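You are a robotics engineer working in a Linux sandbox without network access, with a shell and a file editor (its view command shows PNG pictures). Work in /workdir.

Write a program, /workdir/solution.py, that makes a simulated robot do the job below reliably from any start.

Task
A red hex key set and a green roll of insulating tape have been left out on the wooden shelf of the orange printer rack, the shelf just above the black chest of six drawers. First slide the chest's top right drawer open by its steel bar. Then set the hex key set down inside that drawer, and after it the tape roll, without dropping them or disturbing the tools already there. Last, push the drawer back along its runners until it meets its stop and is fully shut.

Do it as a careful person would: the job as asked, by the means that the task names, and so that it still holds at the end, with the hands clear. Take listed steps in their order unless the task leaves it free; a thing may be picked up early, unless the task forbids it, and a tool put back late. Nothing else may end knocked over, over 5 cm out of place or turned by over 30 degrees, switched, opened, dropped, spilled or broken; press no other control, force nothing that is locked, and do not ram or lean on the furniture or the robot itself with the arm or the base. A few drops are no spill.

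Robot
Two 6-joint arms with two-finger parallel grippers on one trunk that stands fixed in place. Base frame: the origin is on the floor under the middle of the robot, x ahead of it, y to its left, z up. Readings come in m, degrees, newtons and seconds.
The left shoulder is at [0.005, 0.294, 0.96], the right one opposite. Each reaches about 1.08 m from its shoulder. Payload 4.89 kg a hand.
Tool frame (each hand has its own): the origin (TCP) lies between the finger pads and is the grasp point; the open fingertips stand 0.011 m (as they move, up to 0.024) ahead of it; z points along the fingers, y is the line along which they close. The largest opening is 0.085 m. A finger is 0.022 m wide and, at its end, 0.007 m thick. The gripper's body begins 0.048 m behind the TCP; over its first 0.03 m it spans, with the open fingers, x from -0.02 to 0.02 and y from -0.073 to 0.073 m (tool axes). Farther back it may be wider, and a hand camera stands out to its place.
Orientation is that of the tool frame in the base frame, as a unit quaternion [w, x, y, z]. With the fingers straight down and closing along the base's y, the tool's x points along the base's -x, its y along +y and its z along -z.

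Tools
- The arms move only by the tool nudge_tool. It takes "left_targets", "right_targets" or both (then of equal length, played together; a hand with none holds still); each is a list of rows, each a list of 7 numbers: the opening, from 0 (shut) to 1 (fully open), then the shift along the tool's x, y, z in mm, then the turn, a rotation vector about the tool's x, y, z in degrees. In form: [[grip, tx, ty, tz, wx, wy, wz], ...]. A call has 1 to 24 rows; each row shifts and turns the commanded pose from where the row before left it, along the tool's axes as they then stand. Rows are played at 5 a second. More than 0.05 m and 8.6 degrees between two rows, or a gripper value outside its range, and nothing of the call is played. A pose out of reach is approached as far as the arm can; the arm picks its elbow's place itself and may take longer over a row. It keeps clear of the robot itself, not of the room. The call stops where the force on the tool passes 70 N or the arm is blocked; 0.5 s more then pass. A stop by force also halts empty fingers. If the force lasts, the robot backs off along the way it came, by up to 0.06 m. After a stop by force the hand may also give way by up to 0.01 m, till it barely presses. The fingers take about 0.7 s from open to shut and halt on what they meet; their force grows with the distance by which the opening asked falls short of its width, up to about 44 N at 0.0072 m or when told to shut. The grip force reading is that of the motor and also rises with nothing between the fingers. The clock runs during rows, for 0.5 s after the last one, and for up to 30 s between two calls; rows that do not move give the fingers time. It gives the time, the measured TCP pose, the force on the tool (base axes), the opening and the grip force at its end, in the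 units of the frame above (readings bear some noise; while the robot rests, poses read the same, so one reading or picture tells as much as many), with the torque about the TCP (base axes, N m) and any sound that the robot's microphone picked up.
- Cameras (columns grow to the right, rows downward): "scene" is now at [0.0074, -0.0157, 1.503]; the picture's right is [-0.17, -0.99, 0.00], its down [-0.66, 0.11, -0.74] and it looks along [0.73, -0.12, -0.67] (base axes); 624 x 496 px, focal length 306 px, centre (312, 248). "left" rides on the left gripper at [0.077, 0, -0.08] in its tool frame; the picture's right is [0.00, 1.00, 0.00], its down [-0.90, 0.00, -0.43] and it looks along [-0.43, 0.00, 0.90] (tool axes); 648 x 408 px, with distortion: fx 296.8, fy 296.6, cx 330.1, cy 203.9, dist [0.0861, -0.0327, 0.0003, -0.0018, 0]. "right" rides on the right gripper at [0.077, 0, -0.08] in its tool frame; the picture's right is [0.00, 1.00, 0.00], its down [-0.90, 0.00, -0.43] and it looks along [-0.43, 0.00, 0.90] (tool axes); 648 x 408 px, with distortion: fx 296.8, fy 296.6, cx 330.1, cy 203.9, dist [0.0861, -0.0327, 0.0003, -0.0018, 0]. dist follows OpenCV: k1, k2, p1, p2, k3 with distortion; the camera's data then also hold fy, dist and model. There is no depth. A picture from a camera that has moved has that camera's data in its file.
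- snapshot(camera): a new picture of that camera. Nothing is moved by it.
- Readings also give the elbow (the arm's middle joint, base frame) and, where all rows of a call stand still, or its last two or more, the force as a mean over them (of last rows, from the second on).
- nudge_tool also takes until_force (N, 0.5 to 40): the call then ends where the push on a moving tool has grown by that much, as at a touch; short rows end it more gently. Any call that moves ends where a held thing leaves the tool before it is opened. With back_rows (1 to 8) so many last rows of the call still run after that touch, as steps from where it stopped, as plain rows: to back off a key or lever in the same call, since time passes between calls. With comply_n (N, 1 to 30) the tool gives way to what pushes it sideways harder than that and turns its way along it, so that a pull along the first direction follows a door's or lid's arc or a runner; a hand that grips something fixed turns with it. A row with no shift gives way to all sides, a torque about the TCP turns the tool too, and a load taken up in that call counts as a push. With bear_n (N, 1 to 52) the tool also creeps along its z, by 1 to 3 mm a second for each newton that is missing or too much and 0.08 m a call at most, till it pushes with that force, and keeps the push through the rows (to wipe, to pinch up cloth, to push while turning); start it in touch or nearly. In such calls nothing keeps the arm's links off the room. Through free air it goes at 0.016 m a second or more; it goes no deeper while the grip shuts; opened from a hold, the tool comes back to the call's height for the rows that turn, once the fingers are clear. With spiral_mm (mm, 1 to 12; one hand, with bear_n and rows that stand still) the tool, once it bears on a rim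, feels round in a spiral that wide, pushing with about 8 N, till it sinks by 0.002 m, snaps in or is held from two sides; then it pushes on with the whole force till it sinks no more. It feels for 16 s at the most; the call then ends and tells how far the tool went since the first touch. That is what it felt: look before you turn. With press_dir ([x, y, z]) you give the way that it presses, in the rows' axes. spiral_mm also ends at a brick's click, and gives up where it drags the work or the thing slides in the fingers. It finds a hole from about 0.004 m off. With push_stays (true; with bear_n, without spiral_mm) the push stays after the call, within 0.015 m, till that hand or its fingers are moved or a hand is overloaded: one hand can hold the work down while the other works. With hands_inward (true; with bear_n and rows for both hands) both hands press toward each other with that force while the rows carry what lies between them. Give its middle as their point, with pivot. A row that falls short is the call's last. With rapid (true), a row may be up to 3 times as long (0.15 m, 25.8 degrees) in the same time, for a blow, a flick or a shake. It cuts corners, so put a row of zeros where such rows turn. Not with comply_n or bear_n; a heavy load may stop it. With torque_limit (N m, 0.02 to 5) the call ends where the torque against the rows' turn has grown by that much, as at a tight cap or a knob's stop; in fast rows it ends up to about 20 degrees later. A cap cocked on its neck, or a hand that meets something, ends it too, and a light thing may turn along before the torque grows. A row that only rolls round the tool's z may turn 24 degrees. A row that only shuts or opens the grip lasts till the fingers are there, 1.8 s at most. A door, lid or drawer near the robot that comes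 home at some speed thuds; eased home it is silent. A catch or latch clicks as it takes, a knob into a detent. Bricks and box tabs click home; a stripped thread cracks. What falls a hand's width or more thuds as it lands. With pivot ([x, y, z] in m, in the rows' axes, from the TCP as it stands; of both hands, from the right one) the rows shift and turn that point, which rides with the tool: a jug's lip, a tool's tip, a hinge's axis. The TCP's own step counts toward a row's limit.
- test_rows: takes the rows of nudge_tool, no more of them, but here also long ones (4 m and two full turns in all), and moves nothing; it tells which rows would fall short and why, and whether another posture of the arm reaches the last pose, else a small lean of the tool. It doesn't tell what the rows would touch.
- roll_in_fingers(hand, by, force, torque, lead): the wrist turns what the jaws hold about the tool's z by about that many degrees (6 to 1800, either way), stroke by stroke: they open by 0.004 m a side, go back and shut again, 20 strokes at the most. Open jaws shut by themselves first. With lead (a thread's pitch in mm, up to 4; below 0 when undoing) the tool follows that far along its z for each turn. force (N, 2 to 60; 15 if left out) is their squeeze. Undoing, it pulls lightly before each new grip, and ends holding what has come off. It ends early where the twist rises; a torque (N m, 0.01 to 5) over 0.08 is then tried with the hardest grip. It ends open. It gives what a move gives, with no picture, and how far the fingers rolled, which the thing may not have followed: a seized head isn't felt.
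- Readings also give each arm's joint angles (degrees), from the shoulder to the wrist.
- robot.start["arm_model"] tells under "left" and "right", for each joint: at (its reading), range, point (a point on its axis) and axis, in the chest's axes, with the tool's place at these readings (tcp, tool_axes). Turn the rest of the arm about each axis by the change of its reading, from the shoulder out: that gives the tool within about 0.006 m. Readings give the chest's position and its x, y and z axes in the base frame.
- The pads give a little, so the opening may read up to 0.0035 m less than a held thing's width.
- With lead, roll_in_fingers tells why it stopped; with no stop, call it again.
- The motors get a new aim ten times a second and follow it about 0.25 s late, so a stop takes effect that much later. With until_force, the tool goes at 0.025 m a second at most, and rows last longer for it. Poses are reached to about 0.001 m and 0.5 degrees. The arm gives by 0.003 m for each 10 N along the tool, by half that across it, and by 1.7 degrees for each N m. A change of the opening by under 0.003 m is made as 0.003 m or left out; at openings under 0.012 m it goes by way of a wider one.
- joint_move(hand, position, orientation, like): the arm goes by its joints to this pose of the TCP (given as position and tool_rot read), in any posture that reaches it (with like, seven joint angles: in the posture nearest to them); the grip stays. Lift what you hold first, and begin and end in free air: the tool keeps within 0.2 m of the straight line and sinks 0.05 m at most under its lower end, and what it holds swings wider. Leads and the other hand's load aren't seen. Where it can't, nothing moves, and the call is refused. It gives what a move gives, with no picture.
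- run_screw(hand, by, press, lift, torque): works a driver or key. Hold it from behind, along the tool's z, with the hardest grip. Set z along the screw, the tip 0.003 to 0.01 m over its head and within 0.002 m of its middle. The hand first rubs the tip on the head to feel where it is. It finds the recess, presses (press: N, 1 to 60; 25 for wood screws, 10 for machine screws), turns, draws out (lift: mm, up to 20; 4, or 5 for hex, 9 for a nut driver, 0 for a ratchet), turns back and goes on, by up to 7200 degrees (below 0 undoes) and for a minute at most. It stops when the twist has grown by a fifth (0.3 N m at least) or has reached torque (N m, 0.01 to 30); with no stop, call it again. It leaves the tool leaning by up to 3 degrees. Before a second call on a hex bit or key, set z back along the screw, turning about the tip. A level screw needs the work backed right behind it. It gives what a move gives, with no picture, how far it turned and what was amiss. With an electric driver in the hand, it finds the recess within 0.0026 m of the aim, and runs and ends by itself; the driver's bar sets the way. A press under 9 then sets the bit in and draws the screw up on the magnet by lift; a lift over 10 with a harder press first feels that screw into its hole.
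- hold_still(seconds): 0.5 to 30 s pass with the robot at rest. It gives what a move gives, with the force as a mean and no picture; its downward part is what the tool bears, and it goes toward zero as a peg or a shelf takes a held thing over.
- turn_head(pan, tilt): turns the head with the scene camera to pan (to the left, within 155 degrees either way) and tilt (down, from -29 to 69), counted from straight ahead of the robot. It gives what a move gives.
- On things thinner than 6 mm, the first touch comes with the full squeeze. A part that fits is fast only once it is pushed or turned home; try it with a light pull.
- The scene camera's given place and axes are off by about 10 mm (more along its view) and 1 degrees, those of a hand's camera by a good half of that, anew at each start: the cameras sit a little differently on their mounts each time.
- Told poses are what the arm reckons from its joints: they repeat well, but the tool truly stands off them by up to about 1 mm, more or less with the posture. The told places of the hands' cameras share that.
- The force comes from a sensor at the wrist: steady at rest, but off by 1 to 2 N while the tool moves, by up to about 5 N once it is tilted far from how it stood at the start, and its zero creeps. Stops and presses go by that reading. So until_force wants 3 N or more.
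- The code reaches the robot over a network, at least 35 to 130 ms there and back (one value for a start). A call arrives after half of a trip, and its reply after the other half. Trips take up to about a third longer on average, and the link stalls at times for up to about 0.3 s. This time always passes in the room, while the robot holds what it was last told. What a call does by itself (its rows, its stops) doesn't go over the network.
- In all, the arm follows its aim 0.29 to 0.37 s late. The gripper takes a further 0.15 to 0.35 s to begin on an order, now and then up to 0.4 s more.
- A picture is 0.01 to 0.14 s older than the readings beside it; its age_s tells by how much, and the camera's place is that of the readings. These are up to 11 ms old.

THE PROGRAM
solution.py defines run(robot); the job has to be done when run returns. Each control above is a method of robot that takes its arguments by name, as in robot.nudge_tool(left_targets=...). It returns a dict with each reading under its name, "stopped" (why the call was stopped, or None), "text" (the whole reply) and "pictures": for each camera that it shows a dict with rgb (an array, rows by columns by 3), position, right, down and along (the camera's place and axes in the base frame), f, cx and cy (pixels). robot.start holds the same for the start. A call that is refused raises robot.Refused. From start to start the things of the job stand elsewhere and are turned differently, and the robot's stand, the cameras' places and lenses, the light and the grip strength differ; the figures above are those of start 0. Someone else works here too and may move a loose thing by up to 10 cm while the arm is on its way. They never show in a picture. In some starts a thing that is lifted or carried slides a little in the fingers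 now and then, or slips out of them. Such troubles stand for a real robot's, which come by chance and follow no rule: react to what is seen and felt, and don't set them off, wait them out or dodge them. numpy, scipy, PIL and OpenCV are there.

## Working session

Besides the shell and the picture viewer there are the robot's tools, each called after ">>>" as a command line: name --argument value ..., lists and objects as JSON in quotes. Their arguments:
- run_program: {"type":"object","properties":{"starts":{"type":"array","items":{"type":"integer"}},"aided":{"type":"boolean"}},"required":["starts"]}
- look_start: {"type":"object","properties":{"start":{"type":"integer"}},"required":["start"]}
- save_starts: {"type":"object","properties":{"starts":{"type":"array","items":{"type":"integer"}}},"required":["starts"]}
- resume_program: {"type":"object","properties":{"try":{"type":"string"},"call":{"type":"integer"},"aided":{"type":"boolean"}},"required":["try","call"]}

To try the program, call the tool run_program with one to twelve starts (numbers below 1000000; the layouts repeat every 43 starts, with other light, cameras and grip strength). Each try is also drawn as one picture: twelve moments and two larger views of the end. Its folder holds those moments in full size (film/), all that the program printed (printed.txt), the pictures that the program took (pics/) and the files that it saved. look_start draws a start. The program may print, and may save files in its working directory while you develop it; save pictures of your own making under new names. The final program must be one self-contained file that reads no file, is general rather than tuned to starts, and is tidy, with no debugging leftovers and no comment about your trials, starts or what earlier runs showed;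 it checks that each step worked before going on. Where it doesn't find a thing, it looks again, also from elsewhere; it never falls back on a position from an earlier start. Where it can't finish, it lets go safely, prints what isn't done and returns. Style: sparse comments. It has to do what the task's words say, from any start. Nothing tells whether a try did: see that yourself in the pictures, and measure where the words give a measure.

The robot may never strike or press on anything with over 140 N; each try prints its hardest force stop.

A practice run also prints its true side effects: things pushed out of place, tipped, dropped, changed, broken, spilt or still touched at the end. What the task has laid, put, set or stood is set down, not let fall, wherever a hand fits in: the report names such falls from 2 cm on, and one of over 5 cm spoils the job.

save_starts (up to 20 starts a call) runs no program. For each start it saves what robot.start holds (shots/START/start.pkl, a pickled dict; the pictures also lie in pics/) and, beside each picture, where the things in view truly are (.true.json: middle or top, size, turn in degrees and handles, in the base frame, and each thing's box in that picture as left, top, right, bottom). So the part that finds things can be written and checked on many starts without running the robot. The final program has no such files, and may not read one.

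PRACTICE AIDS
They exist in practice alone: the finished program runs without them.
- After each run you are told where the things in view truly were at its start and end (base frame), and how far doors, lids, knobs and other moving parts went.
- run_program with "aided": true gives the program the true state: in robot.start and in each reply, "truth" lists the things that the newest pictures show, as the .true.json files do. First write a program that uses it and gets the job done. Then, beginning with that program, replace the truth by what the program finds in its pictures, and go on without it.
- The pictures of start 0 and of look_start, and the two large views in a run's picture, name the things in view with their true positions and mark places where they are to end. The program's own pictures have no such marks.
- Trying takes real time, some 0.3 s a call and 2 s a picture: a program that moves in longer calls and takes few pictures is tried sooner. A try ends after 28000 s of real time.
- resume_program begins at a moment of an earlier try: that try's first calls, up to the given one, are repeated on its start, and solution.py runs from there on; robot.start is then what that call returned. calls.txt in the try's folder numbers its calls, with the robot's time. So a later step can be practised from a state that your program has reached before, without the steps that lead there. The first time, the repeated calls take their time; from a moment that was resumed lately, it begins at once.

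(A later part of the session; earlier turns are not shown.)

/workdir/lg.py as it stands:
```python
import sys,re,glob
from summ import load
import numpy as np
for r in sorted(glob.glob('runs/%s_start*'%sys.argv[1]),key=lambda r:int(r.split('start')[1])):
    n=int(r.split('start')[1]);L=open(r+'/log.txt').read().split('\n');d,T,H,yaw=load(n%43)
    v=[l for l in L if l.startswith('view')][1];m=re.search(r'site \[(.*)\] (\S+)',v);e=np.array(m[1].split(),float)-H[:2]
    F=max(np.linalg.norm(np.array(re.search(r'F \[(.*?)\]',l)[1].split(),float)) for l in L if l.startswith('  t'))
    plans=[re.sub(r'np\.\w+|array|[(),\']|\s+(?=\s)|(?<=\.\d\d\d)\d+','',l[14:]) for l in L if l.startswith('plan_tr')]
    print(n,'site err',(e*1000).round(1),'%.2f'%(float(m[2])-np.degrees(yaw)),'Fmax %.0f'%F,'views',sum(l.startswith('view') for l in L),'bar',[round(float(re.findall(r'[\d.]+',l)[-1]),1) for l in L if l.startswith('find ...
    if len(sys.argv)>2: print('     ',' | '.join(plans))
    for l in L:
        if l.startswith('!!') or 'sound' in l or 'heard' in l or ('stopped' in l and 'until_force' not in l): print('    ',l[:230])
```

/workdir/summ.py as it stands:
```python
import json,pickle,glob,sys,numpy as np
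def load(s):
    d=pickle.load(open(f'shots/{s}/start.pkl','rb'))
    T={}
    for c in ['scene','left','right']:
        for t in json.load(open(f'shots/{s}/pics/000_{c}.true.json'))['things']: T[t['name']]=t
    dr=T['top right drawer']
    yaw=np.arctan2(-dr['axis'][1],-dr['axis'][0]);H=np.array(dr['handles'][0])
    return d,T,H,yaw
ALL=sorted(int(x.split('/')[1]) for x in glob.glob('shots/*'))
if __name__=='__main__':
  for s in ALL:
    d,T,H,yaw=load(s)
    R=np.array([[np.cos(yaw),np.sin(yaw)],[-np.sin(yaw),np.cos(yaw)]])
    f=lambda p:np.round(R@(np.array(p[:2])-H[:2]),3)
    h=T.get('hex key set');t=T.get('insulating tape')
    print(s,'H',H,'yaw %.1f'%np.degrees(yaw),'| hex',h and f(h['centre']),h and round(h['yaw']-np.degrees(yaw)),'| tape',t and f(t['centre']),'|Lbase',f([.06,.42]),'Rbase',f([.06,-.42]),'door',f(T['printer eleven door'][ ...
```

>>> run_program --starts '[192,193,195,196,197,198,201,202,203,205,206,207]'

```text
start 192: the program ran to its end; ended at 191 s after 83 calls; force stops 0; side effects: none; picture: runs/012_start192/film.png
truly, at the start (base frame, m): top right drawer middle [0.945, -0.195, 0.718], slid to 0.0 (shut 0.0, open 0.33); hex key set middle [0.82, 0.25, 0.959], turned 0.0 degrees; insulating tape middle [0.799, 0.126, 0.954], turned 163.0 degrees; printer eleven door middle [0.78, -0.168, 1.165], turned to 0.0 degrees (shut 0.0, open 125.0); printer eleven print key middle [0.779, -0.199, 1.369], slid to -0.0 (shut 0.0, open 0.002); printer eleven bed key middle [0.779, -0.173, 1.369], slid to -0.0 (shut 0.0, open 0.002); printer eleven load key middle [0.779, -0.147, 1.369], slid to -0.0 (shut 0.0, open 0.002); printer eleven power switch middle [0.783, -0.341, 0.968], turned to 9.0 degrees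 (shut -9.0, open 9.0); pen pot middle [0.946, -0.186, 1.224], turned -87.0 degrees
truly, at the end (base frame, m): top right drawer middle [0.945, -0.195, 0.718], slid to -0.0 (shut 0.0, open 0.33); hex key set middle [0.929, -0.032, 0.696], turned 60.0 degrees; insulating tape middle [0.928, -0.139, 0.691], turned 178.0 degrees; cross screwdriver middle [0.887, -0.305, 0.697], turned -94.0 degrees; printer eleven power switch middle [0.783, -0.341, 0.968], turned to 9.0 degrees (shut -9.0, open 9.0); middle right drawer middle [0.945, -0.195, 0.57], slid to 0.0 (shut 0.0, open 0.33); glue stick middle [1.027, -0.245, 0.73], turned -90.0 degrees; pliers middle [1.022, -0.071, 0.69], turned -90.0 degrees; filament spool middle [0.825, -0.519, 0.66], turned 180.0 degrees; printer eleven door middle [0.78, -0.168, 1.165], turned to 0.0 degrees (shut 0.0, open 125.0); bottom right drawer middle [0.945, -0.195, 0.422], slid to 0.0 (shut 0.0, open 0.33); torch middle [1.137, -0.195, 0.704], turned -90.0 degrees
truly, parts that move: top right drawer slides from 0 (shut) to 330 (open) mm: 0 at the start, 0 to 305.3 on the way, -0 at the end; printer eleven door turns from 0 (shut) to 125 (open) degrees: 0 at the start, 0 to 0 on the way, 0 at the end; printer eleven print key slides from 0 (shut) to 2 (open) mm: -0 at the start, -0 to -0 on the way, -0 at the end; printer eleven bed key slides from 0 (shut) to 2 (open) mm: -0 at the start, -0 to -0 on the way, -0 at the end; printer eleven load key slides from 0 (shut) to 2 (open) mm: -0 at the start, -0 to -0 on the way, -0 at the end; printer eleven power switch turns from -9 (shut) to 9 (open) degrees: 9 at the start, 9 to 9 on the way, 9 at the end; printer eleven print bed slides from 0 (shut) to 215 (open) mm: 88 at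 the start, 88 to 88 on the way, 88 at the end; middle right drawer slides from 0 (shut) to 330 (open) mm: 0 at the start, 0 to 0 on the way, 0 at the end

start 193: the program ran to its end; ended at 210 s after 86 calls; force stops 0; side effects: none; picture: runs/012_start193/film.png
truly, at the start (base frame, m): top right drawer middle [1.089, 0.036, 0.718], slid to 0.0 (shut 0.0, open 0.33); hex key set middle [0.677, 0.255, 0.959], turned 178.0 degrees; insulating tape middle [0.756, 0.156, 0.954], turned -32.0 degrees; adhesive can spray button middle [0.445, 0.502, 1.211], slid to -0.0 (shut 0.0, open 0.003); adhesive spray can middle [0.445, 0.502, 1.071], turned -45.0 degrees; filament coil middle [0.576, 0.453, 1.029], turned -45.0 degrees; filament spool middle [0.574, 0.451, 0.977], turned -5.0 degrees
truly, at the end (base frame, m): top right drawer middle [1.089, 0.036, 0.718], slid to 0.0 (shut 0.0, open 0.33); hex key set middle [1.059, 0.063, 0.696], turned 165.0 degrees; insulating tape middle [0.962, 0.139, 0.691], turned 59.0 degrees; cross screwdriver middle [1.125, -0.083, 0.697], turned -49.0 degrees; printer eleven power switch middle [1.077, -0.183, 0.968], turned to 9.0 degrees (shut -9.0, open 9.0); middle right drawer middle [1.089, 0.036, 0.57], slid to 0.0 (shut 0.0, open 0.33); adhesive spray can middle [0.445, 0.502, 1.071], turned -45.0 degrees; filament spool middle [1.233, -0.279, 0.66], turned -135.0 degrees; filament spool middle [0.574, 0.451, 0.977], turned -5.0 degrees; bottom right drawer middle [1.089, 0.036, 0.422], slid to 0.0 (shut 0.0, open 0.33); filament coil middle [0.576, 0.453, 1.029], turned -45.0 degrees; printer eleven door middle [0.953, -0.063, 1.165], turned to 0.0 degrees (shut 0.0, open 125.0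)
truly, parts that move: top right drawer slides from 0 (shut) to 330 (open) mm: 0 at the start, 0 to 306.5 on the way, 0 at the end; adhesive can spray button slides from 0 (shut) to 3 (open) mm: -0 at the start, -0 to -0 on the way, -0 at the end; printer eleven power switch turns from -9 (shut) to 9 (open) degrees: 9 at the start, 9 to 9 on the way, 9 at the end; printer eleven door turns from 0 (shut) to 125 (open) degrees: 0 at the start, 0 to 0 on the way, 0 at the end; printer eleven print bed slides from 0 (shut) to 215 (open) mm: 88 at the start, 88 to 88 on the way, 88 at the end; middle right drawer slides from 0 (shut) to 330 (open) mm: 0 at the start, 0 to 0 on the way, 0 at the end; bottom right drawer slides from 0 (shut) to 330 (open) mm: 0 at the start, 0 to 0 on the way, 0 at the end; dryer dry key slides from 0 (shut) to 2 (open) mm: -0 at the start, -0 to -0 on the way, -0 at the end

start 195: the program ran to its end; ended at 188 s after 85 calls; force stops 0; side effects: none; picture: runs/012_start195/film.png
truly, at the start (base frame, m): top right drawer middle [1.089, 0.106, 0.718], slid to 0.0 (shut 0.0, open 0.33); hex key set middle [0.708, 0.344, 0.959], turned 63.0 degrees; insulating tape middle [0.808, 0.251, 0.954], turned 133.0 degrees; spray trigger middle [0.778, 0.479, 1.183], turned to -0.0 degrees (shut 0.0, open 24.0); adhesive can spray button middle [0.445, 0.573, 1.211], slid to -0.0 (shut 0.0, open 0.003); filament coil middle [0.576, 0.524, 1.029], turned -45.0 degrees; filament spool middle [0.574, 0.522, 0.977], turned -5.0 degrees; adhesive spray can middle [0.445, 0.573, 1.071], turned -45.0 degrees; alcohol spray bottle middle [0.752, 0.513, 1.095], turned -53.0 degrees
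truly, at the end (base frame, m): top right drawer middle [1.089, 0.106, 0.718], slid to -0.0 (shut 0.0, open 0.33); hex key set middle [1.058, 0.133, 0.696], turned -15.0 degrees; insulating tape middle [0.963, 0.208, 0.691], turned -107.0 degrees; middle right drawer middle [1.089, 0.106, 0.57], slid to 0.0 (shut 0.0, open 0.33); pliers middle [1.056, 0.248, 0.69], turned -45.0 degrees; filament spool middle [1.233, -0.208, 0.66], turned -135.0 degrees; printer eleven door middle [0.953, 0.008, 1.165], turned to 0.0 degrees (shut 0.0, open 125.0); bottom right drawer middle [1.089, 0.106, 0.422], slid to 0.0 (shut 0.0, open 0.33)
truly, parts that move: top right drawer slides from 0 (shut) to 330 (open) mm: 0 at the start, 0 to 310.2 on the way, -0 at the end; spray trigger turns from 0 (shut) to 24 (open) degrees: -0 at the start, -0 to -0 on the way, -0 at the end; adhesive can spray button slides from 0 (shut) to 3 (open) mm: -0 at the start, -0 to -0 on the way, -0 at the end; printer eleven door turns from 0 (shut) to 125 (open) degrees: 0 at the start, 0 to 0 on the way, 0 at the end; middle right drawer slides from 0 (shut) to 330 (open) mm: 0 at the start, 0 to 0 on the way, 0 at the end; bottom right drawer slides from 0 (shut) to 330 (open) mm: 0 at the start, 0 to 0 on the way, 0 at the end; dryer lid turns from 0 (shut) to 100 (open) degrees: -0 at the start, -0 to -0 on the way, -0 at the end; printer eleven print bed slides from 0 (shut) to 215 (open) mm: 88 at the start, 88 to 88 on the way, 88 at the end

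start 196: the program ran to its end; ended at 181 s after 84 calls; force stops 0; side effects: none; picture: runs/012_start196/film.png
truly, at the start (base frame, m): top right drawer middle [0.945, -0.694, 0.718], slid to 0.0 (shut 0.0, open 0.33); hex key set middle [0.84, -0.23, 0.959], turned -11.0 degrees; insulating tape middle [0.822, -0.389, 0.954], turned -89.0 degrees; adhesive spray can middle [0.82, 0.09, 1.071], turned -90.0 degrees; printer eleven door middle [0.78, -0.668, 1.165], turned to 0.0 degrees (shut 0.0, open 125.0); filament spool middle [0.875, -0.037, 0.977], turned -50.0 degrees
truly, at the end (base frame, m): top right drawer middle [0.945, -0.694, 0.718], slid to -0.0 (shut 0.0, open 0.33); hex key set middle [0.927, -0.636, 0.696], turned -60.0 degrees; insulating tape middle [0.945, -0.542, 0.691], turned 31.0 degrees; cross screwdriver middle [0.887, -0.805, 0.697], turned -94.0 degrees; printer eleven power switch middle [0.783, -0.841, 0.968], turned to 9.0 degrees (shut -9.0, open 9.0); middle right drawer middle [0.945, -0.694, 0.57], slid to 0.0 (shut 0.0, open 0.33); adhesive can spray button middle [0.82, 0.09, 1.211], slid to -0.0 (shut 0.0, open 0.003); glue stick middle [1.027, -0.745, 0.73], turned -90.0 degrees; adhesive spray can middle [0.82, 0.09, 1.071], turned -90.0 degrees; filament spool middle [0.825, -1.019, 0.66], turned 180.0 degrees; pliers middle [1.022, -0.571, 0.69], turned -90.0 degrees; printer eleven door middle [0.78, -0.668, 1.165], turned to 0.0 degrees (shut 0.0, open 125.0); bottom right drawer middle [0.945, -0.694, 0.422], slid to 0.0 (shut 0.0, open 0.33)
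truly, parts that move: top right drawer slides from 0 (shut) to 330 (open) mm: 0 at the start, 0 to 305.8 on the way, -0 at the end; printer eleven door turns from 0 (shut) to 125 (open) degrees: 0 at the start, 0 to 0 on the way, 0 at the end; printer eleven power switch turns from -9 (shut) to 9 (open) degrees: 9 at the start, 9 to 9 on the way, 9 at the end; printer eleven print bed slides from 0 (shut) to 215 (open) mm: 88 at the start, 88 to 88 on the way, 88 at the end; middle right drawer slides from 0 (shut) to 330 (open) mm: 0 at the start, 0 to 0 on the way, 0 at the end; bottom right drawer slides from 0 (shut) to 330 (open) mm: 0 at the start, 0 to 0 on the way, 0 at the end; dryer lid turns from 0 (shut) to 100 (open) degrees: -0 at the start, -0 to -0 on the way, -0 at the end; top left drawer slides from 0 (shut) to 330 (open) mm: 0 at the start, 0 to 0 on the way, 0 at the end

start 197: the program ran to its end; ended at 165 s after 80 calls; force stops 0; side effects: none; picture: runs/012_start197/film.png
truly, at the start (base frame, m): top right drawer middle [0.995, -0.644, 0.718], slid to 0.0 (shut 0.0, open 0.33); hex key set middle [0.853, -0.166, 0.959], turned 174.0 degrees; insulating tape middle [0.858, -0.336, 0.954], turned 130.0 degrees
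truly, at the end (base frame, m): top right drawer middle [0.995, -0.644, 0.718], slid to 0.0 (shut 0.0, open 0.33); hex key set middle [0.997, -0.61, 0.696], turned 120.0 degrees; insulating tape middle [0.978, -0.498, 0.691], turned -125.0 degrees; printer eleven power switch middle [0.833, -0.791, 0.968], turned to 9.0 degrees (shut -9.0, open 9.0); middle right drawer middle [0.995, -0.644, 0.57], slid to 0.0 (shut 0.0, open 0.33); filament spool middle [0.875, -0.969, 0.66], turned 180.0 degrees; printer eleven door middle [0.83, -0.618, 1.165], turned to 0.0 degrees (shut 0.0, open 125.0); bottom right drawer middle [0.995, -0.644, 0.422], slid to 0.0 (shut 0.0, open 0.33)
truly, parts that move: top right drawer slides from 0 (shut) to 330 (open) mm: 0 at the start, 0 to 306.9 on the way, 0 at the end; printer eleven door turns from 0 (shut) to 125 (open) degrees: 0 at the start, 0 to 0 on the way, 0 at the end; printer eleven print bed slides from 0 (shut) to 215 (open) mm: 88 at the start, 88 to 88 on the way, 88 at the end; middle right drawer slides from 0 (shut) to 330 (open) mm: 0 at the start, 0 to 0 on the way, 0 at the end; bottom right drawer slides from 0 (shut) to 330 (open) mm: 0 at the start, 0 to 0 on the way, 0 at the end; spray trigger turns from 0 (shut) to 24 (open) degrees: -0 at the start, -0 to -0 on the way, -0 at the end; dryer power switch turns from -9 (shut) to 9 (open) degrees: 9 at the start, 9 to 9 on the way, 9 at the end; adhesive can spray button slides from 0 (shut) to 3 (open) mm: -0 at the start, -0 to -0 on the way, -0 at the end

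start 198: the program ran to its end; ended at 199 s after 91 calls; force stops 0; side effects: none; picture: runs/012_start198/film.png
truly, at the start (base frame, m): top right drawer middle [1.045, -0.294, 0.718], slid to 0.0 (shut 0.0, open 0.33); hex key set middle [0.931, 0.173, 0.959], turned -7.0 degrees; insulating tape middle [0.899, 0.082, 0.954], turned 136.0 degrees; printer eleven door middle [0.88, -0.268, 1.165], turned to 0.0 degrees (shut 0.0, open 125.0)
truly, at the end (base frame, m): top right drawer middle [1.045, -0.294, 0.718], slid to -0.0 (shut 0.0, open 0.33); hex key set middle [1.042, -0.117, 0.696], turned 60.0 degrees; insulating tape middle [1.028, -0.238, 0.691], turned 106.0 degrees; cross screwdriver middle [0.987, -0.405, 0.697], turned -94.0 degrees; middle right drawer middle [1.045, -0.294, 0.57], slid to 0.0 (shut 0.0, open 0.33); glue stick middle [1.127, -0.345, 0.73], turned -90.0 degrees; pliers middle [1.122, -0.171, 0.69], turned -90.0 degrees; filament spool middle [0.925, -0.619, 0.66], turned 180.0 degrees; printer eleven door middle [0.88, -0.268, 1.165], turned to 0.0 degrees (shut 0.0, open 125.0); bottom right drawer middle [1.045, -0.294, 0.422], slid to 0.0 (shut 0.0, open 0.33)
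truly, parts that move: top right drawer slides from 0 (shut) to 330 (open) mm: 0 at the start, 0 to 309.7 on the way, -0 at the end; printer eleven door turns from 0 (shut) to 125 (open) degrees: 0 at the start, 0 to 0 on the way, 0 at the end; printer eleven power switch turns from -9 (shut) to 9 (open) degrees: 9 at the start, 9 to 9 on the way, 9 at the end; printer eleven print bed slides from 0 (shut) to 215 (open) mm: 88 at the start, 88 to 88 on the way, 88 at the end; middle right drawer slides from 0 (shut) to 330 (open) mm: 0 at the start, 0 to 0 on the way, 0 at the end; bottom right drawer slides from 0 (shut) to 330 (open) mm: 0 at the start, 0 to 0 on the way, 0 at the end; dryer lid turns from 0 (shut) to 100 (open) degrees: -0 at the start, -0 to -0 on the way, -0 at the end; top left drawer slides from 0 (shut) to 330 (open) mm: 0 at the start, 0 to 0 on the way, 0 at the end

start 201: the program ran to its end; ended at 200 s after 93 calls; force stops 0; side effects: none; picture: runs/012_start201/film.png
truly, at the start (base frame, m): top right drawer middle [0.995, -0.644, 0.718], slid to 0.0 (shut 0.0, open 0.33); insulating tape middle [0.875, -0.342, 0.954], turned -163.0 degrees; printer eleven door middle [0.83, -0.618, 1.165], turned to 0.0 degrees (shut 0.0, open 125.0)
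truly, at the end (base frame, m): top right drawer middle [0.995, -0.644, 0.718], slid to -0.0 (shut 0.0, open 0.33); printer eleven power switch middle [0.833, -0.791, 0.968], turned to 9.0 degrees (shut -9.0, open 9.0); middle right drawer middle [0.995, -0.644, 0.57], slid to 0.0 (shut 0.0, open 0.33); printer eleven door middle [0.83, -0.618, 1.165], turned to 0.0 degrees (shut 0.0, open 125.0); bottom right drawer middle [0.995, -0.644, 0.422], slid to 0.0 (shut 0.0, open 0.33)
truly, parts that move: top right drawer slides from 0 (shut) to 330 (open) mm: 0 at the start, 0 to 302.2 on the way, -0 at the end; printer eleven door turns from 0 (shut) to 125 (open) degrees: 0 at the start, 0 to 0 on the way, 0 at the end; printer eleven print bed slides from 0 (shut) to 215 (open) mm: 88 at the start, 88 to 88 on the way, 88 at the end; middle right drawer slides from 0 (shut) to 330 (open) mm: 0 at the start, 0 to 0 on the way, 0 at the end; bottom right drawer slides from 0 (shut) to 330 (open) mm: 0 at the start, 0 to 0 on the way, 0 at the end; dryer lid turns from 0 (shut) to 100 (open) degrees: -0 at the start, -0 to -0 on the way, -0 at the end; top left drawer slides from 0 (shut) to 330 (open) mm: 0 at the start, 0 to 0 on the way, 0 at the end; middle left drawer slides from 0 (shut) to 330 (open) mm: 0 at the start, 0 to 0 on the way, 0 at the end
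the drawer did not follow the hand (stopped in row 7 (right hand): the held thing left the tool; the commanded pose is now the measured one)

start 202: the program ran to its end; ended at 191 s after 83 calls; force stops 0; side effects: none; picture: runs/012_start202/film.png
truly, at the start (base frame, m): top right drawer middle [0.945, -0.195, 0.718], slid to 0.0 (shut 0.0, open 0.33); hex key set middle [0.866, 0.234, 0.959], turned 93.0 degrees; insulating tape middle [0.878, 0.112, 0.954], turned 113.0 degrees; printer eleven door middle [0.78, -0.168, 1.165], turned to 0.0 degrees (shut 0.0, open 125.0); printer eleven power switch middle [0.783, -0.341, 0.968], turned to 9.0 degrees (shut -9.0, open 9.0); printer eleven print key middle [0.779, -0.199, 1.369], slid to -0.0 (shut 0.0, open 0.002); printer eleven bed key middle [0.779, -0.173, 1.369], slid to -0.0 (shut 0.0, open 0.002); printer eleven load key middle [0.779, -0.147, 1.369], slid to -0.0 (shut 0.0, open 0.002); printer twelve door middle [0.784, -0.621, 1.165], turned to 0.0 degrees (shut 0.0, open 125.0); taped foam apron middle [0.667, -0.63, 0.92], its own corners [[0.553, -0.45, 0.877], [0.553, -0.81, 0.878], [0.785, -0.81, 0.948], [0.785, -0.45, 0.948]], 97% lying open
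truly, at the end (base frame, m): top right drawer middle [0.945, -0.195, 0.718], slid to 0.0 (shut 0.0, open 0.33); hex key set middle [0.928, -0.136, 0.696], turned 120.0 degrees; insulating tape middle [0.929, -0.032, 0.691], turned -127.0 degrees; cross screwdriver middle [0.887, -0.305, 0.697], turned -94.0 degrees; printer eleven power switch middle [0.783, -0.341, 0.968], turned to 9.0 degrees (shut -9.0, open 9.0); middle right drawer middle [0.945, -0.195, 0.57], slid to 0.0 (shut 0.0, open 0.33); glue stick middle [1.027, -0.245, 0.73], turned -90.0 degrees; pliers middle [1.022, -0.071, 0.69], turned -90.0 degrees; filament spool middle [0.825, -0.519, 0.66], turned 180.0 degrees; printer eleven door middle [0.78, -0.168, 1.165], turned to 0.0 degrees (shut 0.0, open 125.0); bottom right drawer middle [0.945, -0.195, 0.422], slid to 0.0 (shut 0.0, open 0.33); torch middle [1.137, -0.195, 0.704], turned -90.0 degrees
truly, parts that move: top right drawer slides from 0 (shut) to 330 (open) mm: 0 at the start, 0 to 306.6 on the way, 0 at the end; printer eleven door turns from 0 (shut) to 125 (open) degrees: 0 at the start, 0 to 0 on the way, 0 at the end; printer eleven power switch turns from -9 (shut) to 9 (open) degrees: 9 at the start, 9 to 9 on the way, 9 at the end; printer eleven print key slides from 0 (shut) to 2 (open) mm: -0 at the start, -0 to -0 on the way, -0 at the end; printer eleven bed key slides from 0 (shut) to 2 (open) mm: -0 at the start, -0 to -0 on the way, -0 at the end; printer eleven load key slides from 0 (shut) to 2 (open) mm: -0 at the start, -0 to -0 on the way, -0 at the end; printer twelve door turns from 0 (shut) to 125 (open) degrees: 0 at the start, 0 to 0 on the way, 0 at the end; printer eleven print bed slides from 0 (shut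) to 215 (open) mm: 88 at the start, 88 to 88 on the way, 88 at the end

start 203: the program ran to its end; ended at 197 s after 87 calls; force stops 0; side effects: none; picture: runs/012_start203/film.png
truly, at the start (base frame, m): top right drawer middle [0.845, -0.195, 0.718], slid to 0.0 (shut 0.0, open 0.33); hex key set middle [0.781, 0.252, 0.959], turned 62.0 degrees; insulating tape middle [0.727, 0.101, 0.954], turned -143.0 degrees; printer eleven door middle [0.68, -0.168, 1.165], turned to 0.0 degrees (shut 0.0, open 125.0); printer eleven print key middle [0.679, -0.199, 1.369], slid to -0.0 (shut 0.0, open 0.002); printer eleven bed key middle [0.679, -0.173, 1.369], slid to -0.0 (shut 0.0, open 0.002); printer eleven load key middle [0.679, -0.147, 1.369], slid to -0.0 (shut 0.0, open 0.002); printer eleven power switch middle [0.683, -0.341, 0.968], turned to 9.0 degrees (shut -9.0, open 9.0); pen pot middle [0.846, -0.186, 1.224], turned -87.0 degrees; build plate middle [0.867, -0.165, 1.18], turned -90.0 degrees; printer eleven print bed middle [0.879, -0.165, 1.165], slid to 0.088 (shut 0.0, open 0.215); printer eleven print head middle [0.882, -0.19, 1.316], slid to 0.025 (shut -0.1, open 0.1); printer twelve load key middle [0.683, -0.6, 1.369], slid to -0.0 (shut 0.0, open 0.002); printer twelve door middle [0.684, -0.621, 1.165], turned to 0.0 degrees (shut 0.0, open 125.0); printer twelve bed key middle [0.683, -0.626, 1.369], slid to -0.0 (shut 0.0, open 0.002)
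truly, at the end (base frame, m): top right drawer middle [0.845, -0.195, 0.718], slid to -0.0 (shut 0.0, open 0.33); hex key set middle [0.826, -0.034, 0.696], turned 60.0 degrees; insulating tape middle [0.843, -0.138, 0.691], turned -143.0 degrees; cross screwdriver middle [0.787, -0.305, 0.697], turned -94.0 degrees; printer eleven power switch middle [0.683, -0.341, 0.968], turned to 9.0 degrees (shut -9.0, open 9.0); middle right drawer middle [0.845, -0.195, 0.57], slid to 0.0 (shut 0.0, open 0.33); glue stick middle [0.927, -0.245, 0.73], turned -90.0 degrees; pliers middle [0.922, -0.071, 0.69], turned -90.0 degrees; filament spool middle [0.725, -0.519, 0.66], turned 180.0 degrees; bottom right drawer middle [0.845, -0.195, 0.422], slid to 0.0 (shut 0.0, open 0.33); printer eleven door middle [0.68, -0.168, 1.165], turned to 0.0 degrees (shut 0.0, open 125.0)
truly, parts that move: top right drawer slides from 0 (shut) to 330 (open) mm: 0 at the start, 0 to 306 on the way, -0 at the end; printer eleven door turns from 0 (shut) to 125 (open) degrees: 0 at the start, 0 to 0 on the way, 0 at the end; printer eleven print key slides from 0 (shut) to 2 (open) mm: -0 at the start, -0 to -0 on the way, -0 at the end; printer eleven bed key slides from 0 (shut) to 2 (open) mm: -0 at the start, -0 to -0 on the way, -0 at the end; printer eleven load key slides from 0 (shut) to 2 (open) mm: -0 at the start, -0 to -0 on the way, -0 at the end; printer eleven power switch turns from -9 (shut) to 9 (open) degrees: 9 at the start, 9 to 9 on the way, 9 at the end; printer eleven print bed slides from 0 (shut) to 215 (open) mm: 88 at the start, 88 to 88 on the way, 88 at the end; printer eleven print head slides from -100 (shut) to 100 (open) mm: 25 at the start, 25 to 25 on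 the way, 25 at the end

start 205: the program ran to its end; ended at 181 s after 85 calls; force stops 0; side effects: none; picture: runs/012_start205/film.png
truly, at the start (base frame, m): top right drawer middle [1.124, 0.213, 0.718], slid to 0.0 (shut 0.0, open 0.33); hex key set middle [0.734, 0.462, 0.959], turned -117.0 degrees; insulating tape middle [0.801, 0.405, 0.954], turned -33.0 degrees
truly, at the end (base frame, m): top right drawer middle [1.124, 0.213, 0.718], slid to -0.0 (shut 0.0, open 0.33); hex key set middle [1.07, 0.242, 0.696], turned -167.0 degrees; insulating tape middle [1.017, 0.316, 0.691], turned -32.0 degrees; cross screwdriver middle [1.161, 0.094, 0.697], turned -49.0 degrees; middle right drawer middle [1.124, 0.213, 0.57], slid to 0.0 (shut 0.0, open 0.33); pliers middle [1.091, 0.355, 0.69], turned -45.0 degrees; glue stick middle [1.217, 0.235, 0.73], turned -45.0 degrees; printer eleven door middle [0.989, 0.114, 1.165], turned to 0.0 degrees (shut 0.0, open 125.0); filament spool middle [1.269, -0.102, 0.66], turned -135.0 degrees; bottom right drawer middle [1.124, 0.213, 0.422], slid to 0.0 (shut 0.0, open 0.33); torch middle [1.26, 0.348, 0.704], turned -45.0 degrees; printed brace middle [0.969, 0.46, 1.046], turned -45.0 degrees
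truly, parts that move: top right drawer slides from 0 (shut) to 330 (open) mm: 0 at the start, 0 to 309.8 on the way, -0 at the end; printer eleven door turns from 0 (shut) to 125 (open) degrees: 0 at the start, 0 to 0 on the way, 0 at the end; printer eleven print bed slides from 0 (shut) to 215 (open) mm: 88 at the start, 88 to 88 on the way, 88 at the end; printer eleven power switch turns from -9 (shut) to 9 (open) degrees: 9 at the start, 9 to 9 on the way, 9 at the end; middle right drawer slides from 0 (shut) to 330 (open) mm: 0 at the start, 0 to 0 on the way, 0 at the end; bottom right drawer slides from 0 (shut) to 330 (open) mm: 0 at the start, 0 to 0 on the way, 0 at the end; spray trigger turns from 0 (shut) to 24 (open) degrees: -0 at the start, -0 to -0 on the way, -0 at the end; dryer lid turns from 0 (shut) to 100 (open) degrees: -0 at the start, -0 to -0 on the way, -0 at the end

start 206: the program ran to its end; ended at 217 s after 99 calls; force stops 0; side effects: none; picture: runs/012_start206/film.png
truly, at the start (base frame, m): top right drawer middle [0.895, -0.145, 0.718], slid to 0.0 (shut 0.0, open 0.33); hex key set middle [0.788, 0.298, 0.959], turned 58.0 degrees; insulating tape middle [0.793, 0.159, 0.954], turned -21.0 degrees; printer eleven door middle [0.73, -0.118, 1.165], turned to 0.0 degrees (shut 0.0, open 125.0); printer eleven print key middle [0.729, -0.149, 1.369], slid to -0.0 (shut 0.0, open 0.002); printer eleven bed key middle [0.729, -0.123, 1.369], slid to -0.0 (shut 0.0, open 0.002); printer eleven load key middle [0.729, -0.097, 1.369], slid to -0.0 (shut 0.0, open 0.002); printer eleven power switch middle [0.733, -0.291, 0.968], turned to 9.0 degrees (shut -9.0, open 9.0); pen pot middle [0.896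, -0.136, 1.224], turned -87.0 degrees
truly, at the end (base frame, m): top right drawer middle [0.895, -0.145, 0.718], slid to -0.0 (shut 0.0, open 0.33); hex key set middle [0.91, -0.123, 0.696], turned -60.0 degrees; insulating tape middle [0.878, -0.001, 0.691], turned 100.0 degrees; cross screwdriver middle [0.837, -0.255, 0.697], turned -94.0 degrees; printer eleven power switch middle [0.733, -0.291, 0.968], turned to 9.0 degrees (shut -9.0, open 9.0); middle right drawer middle [0.895, -0.145, 0.57], slid to 0.0 (shut 0.0, open 0.33); glue stick middle [0.977, -0.195, 0.73], turned -90.0 degrees; pliers middle [0.972, -0.021, 0.69], turned -90.0 degrees; printer eleven door middle [0.73, -0.118, 1.165], turned to 0.0 degrees (shut 0.0, open 125.0); filament spool middle [0.775, -0.469, 0.66], turned 180.0 degrees; printer eleven load key middle [0.729, -0.097, 1.369], slid to -0.0 (shut 0.0, open 0.002); printer eleven bed key middle [0.729, -0.123, 1.369], slid to -0.0 (shut 0.0, open 0.002); bottom right drawer middle [0.895, -0.145, 0.422], slid to 0.0 (shut 0.0, open 0.33); printer eleven print key middle [0.729, -0.149, 1.369], slid to -0.0 (shut 0.0, open 0.002); torch middle [1.087, -0.145, 0.704], turned -90.0 degrees
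truly, parts that move: top right drawer slides from 0 (shut) to 330 (open) mm: 0 at the start, 0 to 309.6 on the way, -0 at the end; printer eleven door turns from 0 (shut) to 125 (open) degrees: 0 at the start, 0 to 0 on the way, 0 at the end; printer eleven print key slides from 0 (shut) to 2 (open) mm: -0 at the start, -0 to -0 on the way, -0 at the end; printer eleven bed key slides from 0 (shut) to 2 (open) mm: -0 at the start, -0 to -0 on the way, -0 at the end; printer eleven load key slides from 0 (shut) to 2 (open) mm: -0 at the start, -0 to -0 on the way, -0 at the end; printer eleven power switch turns from -9 (shut) to 9 (open) degrees: 9 at the start, 9 to 9 on the way, 9 at the end; printer eleven print bed slides from 0 (shut) to 215 (open) mm: 88 at the start, 88 to 88 on the way, 88 at the end; printer thirteen door turns from 0 (shut) to 125 (open) degrees: 27 at the start, 27 to 27 on the way, 27 at the end

start 207: the program ran to its end; ended at 197 s after 89 calls; force stops 0; side effects: none; picture: runs/012_start207/film.png
truly, at the start (base frame, m): top right drawer middle [0.895, -0.245, 0.718], slid to 0.0 (shut 0.0, open 0.33); hex key set middle [0.771, 0.222, 0.959], turned -163.0 degrees; insulating tape middle [0.801, 0.074, 0.954], turned 174.0 degrees; printer eleven door middle [0.73, -0.218, 1.165], turned to 0.0 degrees (shut 0.0, open 125.0); printer eleven print key middle [0.729, -0.249, 1.369], slid to -0.0 (shut 0.0, open 0.002); printer eleven bed key middle [0.729, -0.223, 1.369], slid to -0.0 (shut 0.0, open 0.002); printer eleven power switch middle [0.733, -0.391, 0.968], turned to 9.0 degrees (shut -9.0, open 9.0); printer eleven load key middle [0.729, -0.197, 1.369], slid to -0.0 (shut 0.0, open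 0.002); left feeder slot dial middle [0.733, -0.322, 1.458], turned to 150.0 degrees (shut 0.0, open 150.0); pen pot middle [0.896, -0.236, 1.224], turned -87.0 degrees; build plate middle [0.917, -0.215, 1.18], turned -90.0 degrees; printer eleven print bed middle [0.929, -0.215, 1.165], slid to 0.088 (shut 0.0, open 0.215); printer eleven print head middle [0.932, -0.24, 1.316], slid to 0.025 (shut -0.1, open 0.1); right feeder slot dial middle [0.738, -0.511, 1.458], turned to 0.0 degrees (shut 0.0, open 150.0); spray trigger middle [0.938, 0.238, 1.183], turned to -0.0 degrees (shut 0.0, open 24.0); printer twelve door middle [0.734, -0.671, 1.165], turned to 0.0 degrees (shut 0.0, open 125.0)
truly, at the end (base frame, m): top right drawer middle [0.895, -0.245, 0.718], slid to -0.0 (shut 0.0, open 0.33); hex key set middle [0.862, -0.087, 0.696], turned -120.0 degrees; insulating tape middle [0.876, -0.191, 0.691], turned 130.0 degrees; cross screwdriver middle [0.837, -0.355, 0.697], turned -94.0 degrees; printer eleven power switch middle [0.733, -0.391, 0.968], turned to 9.0 degrees (shut -9.0, open 9.0); middle right drawer middle [0.895, -0.245, 0.57], slid to 0.0 (shut 0.0, open 0.33); glue stick middle [0.977, -0.295, 0.73], turned -90.0 degrees; pliers middle [0.972, -0.121, 0.69], turned -90.0 degrees; filament spool middle [0.775, -0.569, 0.66], turned 180.0 degrees; printer eleven door middle [0.73, -0.218, 1.165], turned to 0.0 degrees (shut 0.0, open 125.0); bottom right drawer middle [0.895, -0.245, 0.422], slid to 0.0 (shut 0.0, open 0.33); torch middle [1.087, -0.245, 0.704], turned -90.0 degrees
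truly, parts that move: top right drawer slides from 0 (shut) to 330 (open) mm: 0 at the start, 0 to 286.4 on the way, -0 at the end; printer eleven door turns from 0 (shut) to 125 (open) degrees: 0 at the start, 0 to 0 on the way, 0 at the end; printer eleven print key slides from 0 (shut) to 2 (open) mm: -0 at the start, -0 to -0 on the way, -0 at the end; printer eleven bed key slides from 0 (shut) to 2 (open) mm: -0 at the start, -0 to -0 on the way, -0 at the end; printer eleven power switch turns from -9 (shut) to 9 (open) degrees: 9 at the start, 9 to 9 on the way, 9 at the end; printer eleven load key slides from 0 (shut) to 2 (open) mm: -0 at the start, -0 to -0 on the way, -0 at the end; left feeder slot dial turns from 0 (shut) to 150 (open) degrees: 150 at the start, 150 to 150 on the way, 150 at the end; printer eleven print bed slides from 0 (shut) to 215 (open) mm: 88 at the start, 88 to 88 on the way, 88 at the end
```

```bash
cd /workdir && python3 lg.py 012 p | cut -c1-300; sed -n 1,60p runs/012_start201/log.txt | cut -c1-200
```

```text
192 site err [ 0.6 -0.3] 0.03 Fmax 22 views 16 bar [12.0, 12.4, 13.5] high ['0.5', '0.8'] drawer-mis ['1.2', '0.6']
      left -0.139 [-12 0 0] 0.066 [-0.147 0.16  60. ] 0.107 | left 225 [0 0 0] 0.085 [ -0.147 0.055  240. ] 0.114
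193 site err [-0.2  1.6] -0.04 Fmax 16 views 16 bar [11.8, 12.2, 12.3] high ['1.1', '-0.4'] drawer-mis ['0.9', '1.2']
      right 133.263 [24 0 0] 0.066 [ -0.133 0.04  120. ] 0.103 | right 330 [-12 0 0] 0.085 [-0.148 0.16  60. ] 0.100
195 site err [ 1.  -0.7] -0.10 Fmax 35 views 16 bar [11.9, 12.0, 12.5] high ['0.3', '0.2'] drawer-mis ['0.8', '1.2']
      left 18.753 [-24 0 0] 0.066 [ -0.137 0.04  300. ] 0.096 | left 300 [-24 0 0] 0.085 [-0.152 0.16  60. ] 0.088
196 site err [0.3 4.9] -0.10 Fmax 27 views 16 bar [12.1, 11.8, 12.4] high ['0.8', '0.6'] drawer-mis ['1.1', '1.3']
      right 349.754 [0 0 0] 0.066 [ -0.147 0.055  300. ] 0.098 | right 300 [-24 0 0] 0.085 [-0.132 0.145  60. ] 0.089
197 site err [ 0.8 -2.2] -0.12 Fmax 26 views 16 bar [11.8, 11.9, 12.1] high ['-0.2', '-0.5'] drawer-mis ['0.8', '1.1']
      right 355.413 [-24 0 0] 0.066 [ -0.134 0.04  300. ] 0.095 | right 315 [-12 0 0] 0.085 [-0.149 0.145  60. ] 0.103
198 site err [0.3 3.5] -0.02 Fmax 37 views 19 bar [11.9, 12.0, 11.5] high ['0.4', '0.7'] drawer-mis ['1.6', '0.5']
      left 353.320 [-12 0 0] 0.066 [ -0.136 0.04  300. ] 0.089 | left 352.908 [-24 0 0] 0.066 [ -0.136 0.025  300. ] 0.090 | left 352.174 [-36 0 0] 0.066 [-0.136 0.175  60. ] 0.063 | left 330 [-12 0 0] 0.085 [ -0.151 0.055  300. ] 0.107
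201 site err [ 0.6 -0.3] 0.23 Fmax 31 views 17 bar [11.8, 12.2, 12.2, 12.3] high ['0.9', '0.4'] drawer-mis ['0.9', '1.4']
      right 162.489 [12 0 0] 0.066 [ -0.147 0.055  120. ] 0.108 | right 315 [-12 0 0] 0.085 [-0.147 0.16  60. ] 0.094
       t 30.4 r 20 [-0.136  -0.0041  0.7777] F [ 0.7 -2.5  0.6] w 0.0 [-48  47 116 191  42  46] {'comply_n': 6} stopped in row 7 (right hand): the held thing left the tool; the commanded pose is now the measured one
     !! the drawer did not follow the hand (stopped in row 7 (right hand): the held thing left the tool; the commanded pose is now the measured one)
202 site err [0.8 3.2] 0.00 Fmax 27 views 16 bar [11.8, 12.3, 12.5] high ['0.4', '0.4'] drawer-mis ['0.8', '1.5']
      left 92.933 [0 0 0] 0.066 [ -0.148 0.055  120. ] 0.103 | left 300 [-12 0 0] 0.085 [-0.148 0.16  60. ] 0.098
203 site err [0.2 1.5] -0.08 Fmax 27 views 16 bar [11.0, 11.7, 11.7] high ['1.2', '0.8'] drawer-mis ['1.4', '0.6']
      left 62.344 [-12 0 0] 0.066 [-0.148 0.16  60. ] 0.106 | left 300 [-24 0 0] 0.085 [ -0.133 0.055  300. ] 0.095
205 site err [-1.1  2.3] -0.12 Fmax 29 views 16 bar [10.9, 10.9, 11.6] high ['2.7', '-0.0'] drawer-mis ['0.9', '1.2']
      left -162.637 [12. 9. 0.] 0.066 [ -0.152 0.055  150. ] 0.072 | left 210 [12 0 0] 0.085 [ -0.137 0.145  210. ] 0.083
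206 site err [ 0.6 -3.8] -0.09 Fmax 32 views 19 bar [11.8, 12.4, 11.3] high ['-0.8', '1.0'] drawer-mis ['0.9', '0.7']
      left 237.903 [12 0 0] 0.066 [ -0.136 0.07  210. ] 0.106 | left 59.294 [-24 0 0] 0.066 [ -0.121 0.025  300. ] 0.093 | left 61.219 [-24 0 0] 0.066 [ -0.121 0.025  300. ] 0.092 | left 300 [-12 0 0] 0.085 [-0.151 0.145  60. ] 0.105
207 site err [ 0.8 -1.8] 0.06 Fmax 22 views 17 bar [10.9, 11.2, 4.6, 11.8] high ['0.8', '0.1'] drawer-mis ['1.2', '0.6']
      left 17.534 [0 0 0] 0.066 [-0.143 0.16  60. ] 0.095 | left 315 [0 0 0] 0.085 [ -0.128 0.055  270. ] 0.105
calibrate (array([0.0026, 0.0041, 0.0033]), np.float64(0.5311806201934814))
calibrate (array([ 0.0004, -0.0025,  0.0079]), np.float64(0.7012877464294434))
find_rack (np.float64(215.7794400596316), np.float64(110.33700733764448))
  t 6.0 r 10 [-0.1846  0.0001  0.9572] F [ 0.6 -1.5  0.2] w 0.085 [-45  13 123 167  63 -37]  
view 1 right site [ 0.816  -0.6503] -0.33 out 0.0000
refine_rack (array([0.0037, 0.005 ]), np.float64(0.5563760447954246))
find_bar (array([ 0.0001, -0.0001]), np.float64(11.798457010931543))
  t 8.5 r 1 [-0.1885 -0.003   0.9568] F [ 0.3 -1.6  0. ] w 0.0277 [-45  13 123 167  63 -37]  
  t 12.9 r 17 [-0.079   0.0007  0.7621] F [ 1.8 -3.6  0.7] w 0.0277 [-43  78  93 261  46  90]  
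  t 14.3 r 3 [-0.0205  0.0001  0.7619] F [ 1.4 -3.1  1.1] w 0.0277 [-39  80  84 254  51  90]  
  t 16.7 r 10 [ 0.0035 -0.0006  0.7626] F [ 0.6 -2.4  2. ] w 0.0277 [-37  80  80 250  53  90] {'until_force': 4} stopped in row 9 (right hand): the force on the tool changed by as much as was asked; t
  t 17.7 r 1 [-0.0003  0.0003  0.7615] F [ 2.2 -3.5  1.3] w 0.0277 [-37  80  80 251  53  90]  
  t 19.0 r 1 [-0.0003  0.0002  0.7617] F [ 2.7 -3.4  2.4] w 0.0117 [-37  80  81 251  53  90]  
  t 21.1 r 7 [-0.0708  0.0009  0.7619] F [21.2 -1.5  1.4] w 0.0117 [-42  78  92 260  47  90] {'comply_n': 6} 
  t 22.1 r 1 [-0.0778  0.0006  0.7618] F [21.3 -2.9  1.8] w 0.0121 [-43  78  93 261  47  90] {'comply_n': 6} 
  t 23.0 r 1 [-0.0779  0.0006  0.7618] F [11.1 -3.5  1.5] w 0.0121 [-43  78  93 261  47  90]  
  t 25.0 r 1 [-0.0778  0.0007  0.7618] F [ 2.3 -2.9  0.7] w 0.0277 [-43  78  93 261  47  90]  
  t 27.3 r 8 [-0.0871 -0.0027  0.7674] F [ 1.1 -2.1  0.9] w 0.0277 [-45  53 109 196  42  52]  
  t 28.7 r 1 [-0.0835 -0.0031  0.7738] F [14.1 -3.4 15.7] w 0.0125 [-45  53 108 196  41  53]  
  t 30.4 r 20 [-0.136  -0.0041  0.7777] F [ 0.7 -2.5  0.6] w 0.0 [-48  47 116 191  42  46] {'comply_n': 6} stopped in row 7 (right hand): the held thing left the tool; the commanded pose is now the me
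  t 32.0 r 1 [-0.1351 -0.0034  0.779 ] F [ 0.5 -1.8  0.3] w 0.0281 [-48  47 116 191  42  46]  
  t 33.7 r 5 [-0.1961 -0.0242  0.826 ] F [ 1.  -2.1  0.3] w 0.0281 [-56  36 125 180  39  36]  
!! the drawer did not follow the hand (stopped in row 7 (right hand): the held thing left the tool; the commanded pose is now the measured one)
  t 37.1 r 13 [-0.2763 -0.0005  0.8521] F [ 0.4 -1.6  0.3] w 0.0281 [-60  31 143 209  45 134]  
view 2 right site [ 0.8196 -0.6453] 0.23 out 0.1300
find_bar (array([0.1099, 0.001 ]), np.float64(12.176666922448803))
  t 41.0 r 14 [-0.1801 -0.0233  0.813 ] F [ 0.4 -2.1  0.9] w 0.0281 [-54  41 123 188  37  40]  
  t 43.1 r 7 [-0.1175 -0.0027  0.7671] F [ 1.2 -2.8  0.9] w 0.0281 [-47  51 114 197  40  50]  
  t 44.4 r 1 [-0.1164 -0.0025  0.7682] F [ 3.3 -2.4  4.5] w 0.0121 [-47  51 113 197  40  50]  
  t 48.6 r 17 [-0.3122 -0.0017  0.7685] F [20.7  0.8  4.4] w 0.0121 [-69  40 142 186  33  15] {'comply_n': 6} 
  t 49.5 r 1 [-0.3123 -0.0017  0.7686] F [ 5.5 -1.   1.1] w 0.0121 [-69  40 142 186  33  15]  
  t 51.3 r 1 [-0.3122 -0.003   0.7686] F [ 1.1 -2.2  0.5] w 0.0281 [-69  40 142 186  33  15]  
  t 53.0 r 5 [-0.3771 -0.0246  0.8123] F [ 1.  -2.3  0.4] w 0.0281 [-80  23 146 157  34  -4]  
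  t 56.6 r 14 [-0.3694 -0.0002  0.9213] F [ 0.4 -1.3 -0.5] w 0.0281 [-60  -6 139 146  68 -57]  
view 3 right site [ 0.8196 -0.6453] -0.0 out 0.3057
find_bar (array([0.3036, 0.0008]), np.float64(12.232048430632338))
  t 62.4 r 24 [-0.2018  0.0065  0.9543] F [ 0.2 -0.7 -0.1] w 0.0281 [-38  13 109 134  80 134]  
  t 63.5 r 2 [-0.1932  0.0099  0.9547] F [ 0.1 -0.4  0. ] w 0.0281 [-37  14 108 134  81 144]  
view 4 right site [ 0.8196 -0.6453] -0.0 out 0.3057
  t 66.8 r 11 [-0.0584  0.2953  1.1675] F [-0.2 -1.9  1.2] w 0.0281 [-16  11  92 134  58 160]  
view 5 right site [ 0.8196 -0.6453] -0.0 out 0.3057
find_thing hex [0.033  0.4578] h162.5 mis 0.5
find_thing tap [0.0531 0.3032] h0.0 mis 0.4
plan_transfer (('right', np.float64(162.4897977136607), array([12,  0,  0]), np.float64(0.066), array([ -0.1477,   0.055 , 120.    ])), np.float64(0.10836108040352037))
  t 71.1 r 1 [-0.0585  0.2954  1.1676] F [ 0.2 -1.9  1. ] w 0.0659 [-16  11  92 134  58 160]  
  t 73.0 l 5 [-0.4018  0.7044  1.1774] F [ 0.2 -0.4  1.1] w 0.085 [30  0 85 85 90  0]  
  t 78.8 r 24 [-0.0155  0.4402  1.1652] F [ 0.  -0.9  0.2] w 0.0659 [ -1  22  72 120  68   7]  
  t 84.3 r 24 [0.0105 0.4656 1.0706] F [-0.4 -0.3  0.2] w 0.0659 [   9   38   53  102   96 -154]  
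view 6 right site [ 0.8196 -0.6453] -0.0 out 0.3057
find_thing hex [0.0332 0.461 ] h160.4 mis 0.7
find_thing tap [0.0534 0.3054] h0.0 mis 0.3
  t 87.0 r 3 [0.02   0.4656 1.0224] F [ 0.3 -0.5 -0.1] w 0.0659 [   9   41   56  106   96 -152]  
view 7 right site [ 0.8196 -0.6453] -0.0 out 0.3057
find_thing hex [0.0339 0.4621] h158.4 mis 0.9
find_thing tap [0.0531 0.3052] h0.0 mis 1.0
  t 91.2 r 9 [0.0307 0.4637 0.9734] F [-0.3  0.1 -0.1] w 0.0659 [   9   44   58  111   96 -150] {'until_force': 5} 
view 8 right site [ 0.8196 -0.6453] -0.0 out 0.3057
find_thing hex [0.0329 0.4593] h162.6 mis 0.7
find_thing tap None
  t 94.0 r 1 [0.0306 0.4636 0.9736] F [-0.5 -0.   2.1] w 0.0359 [   9   44   58  111   96 -150]  
```

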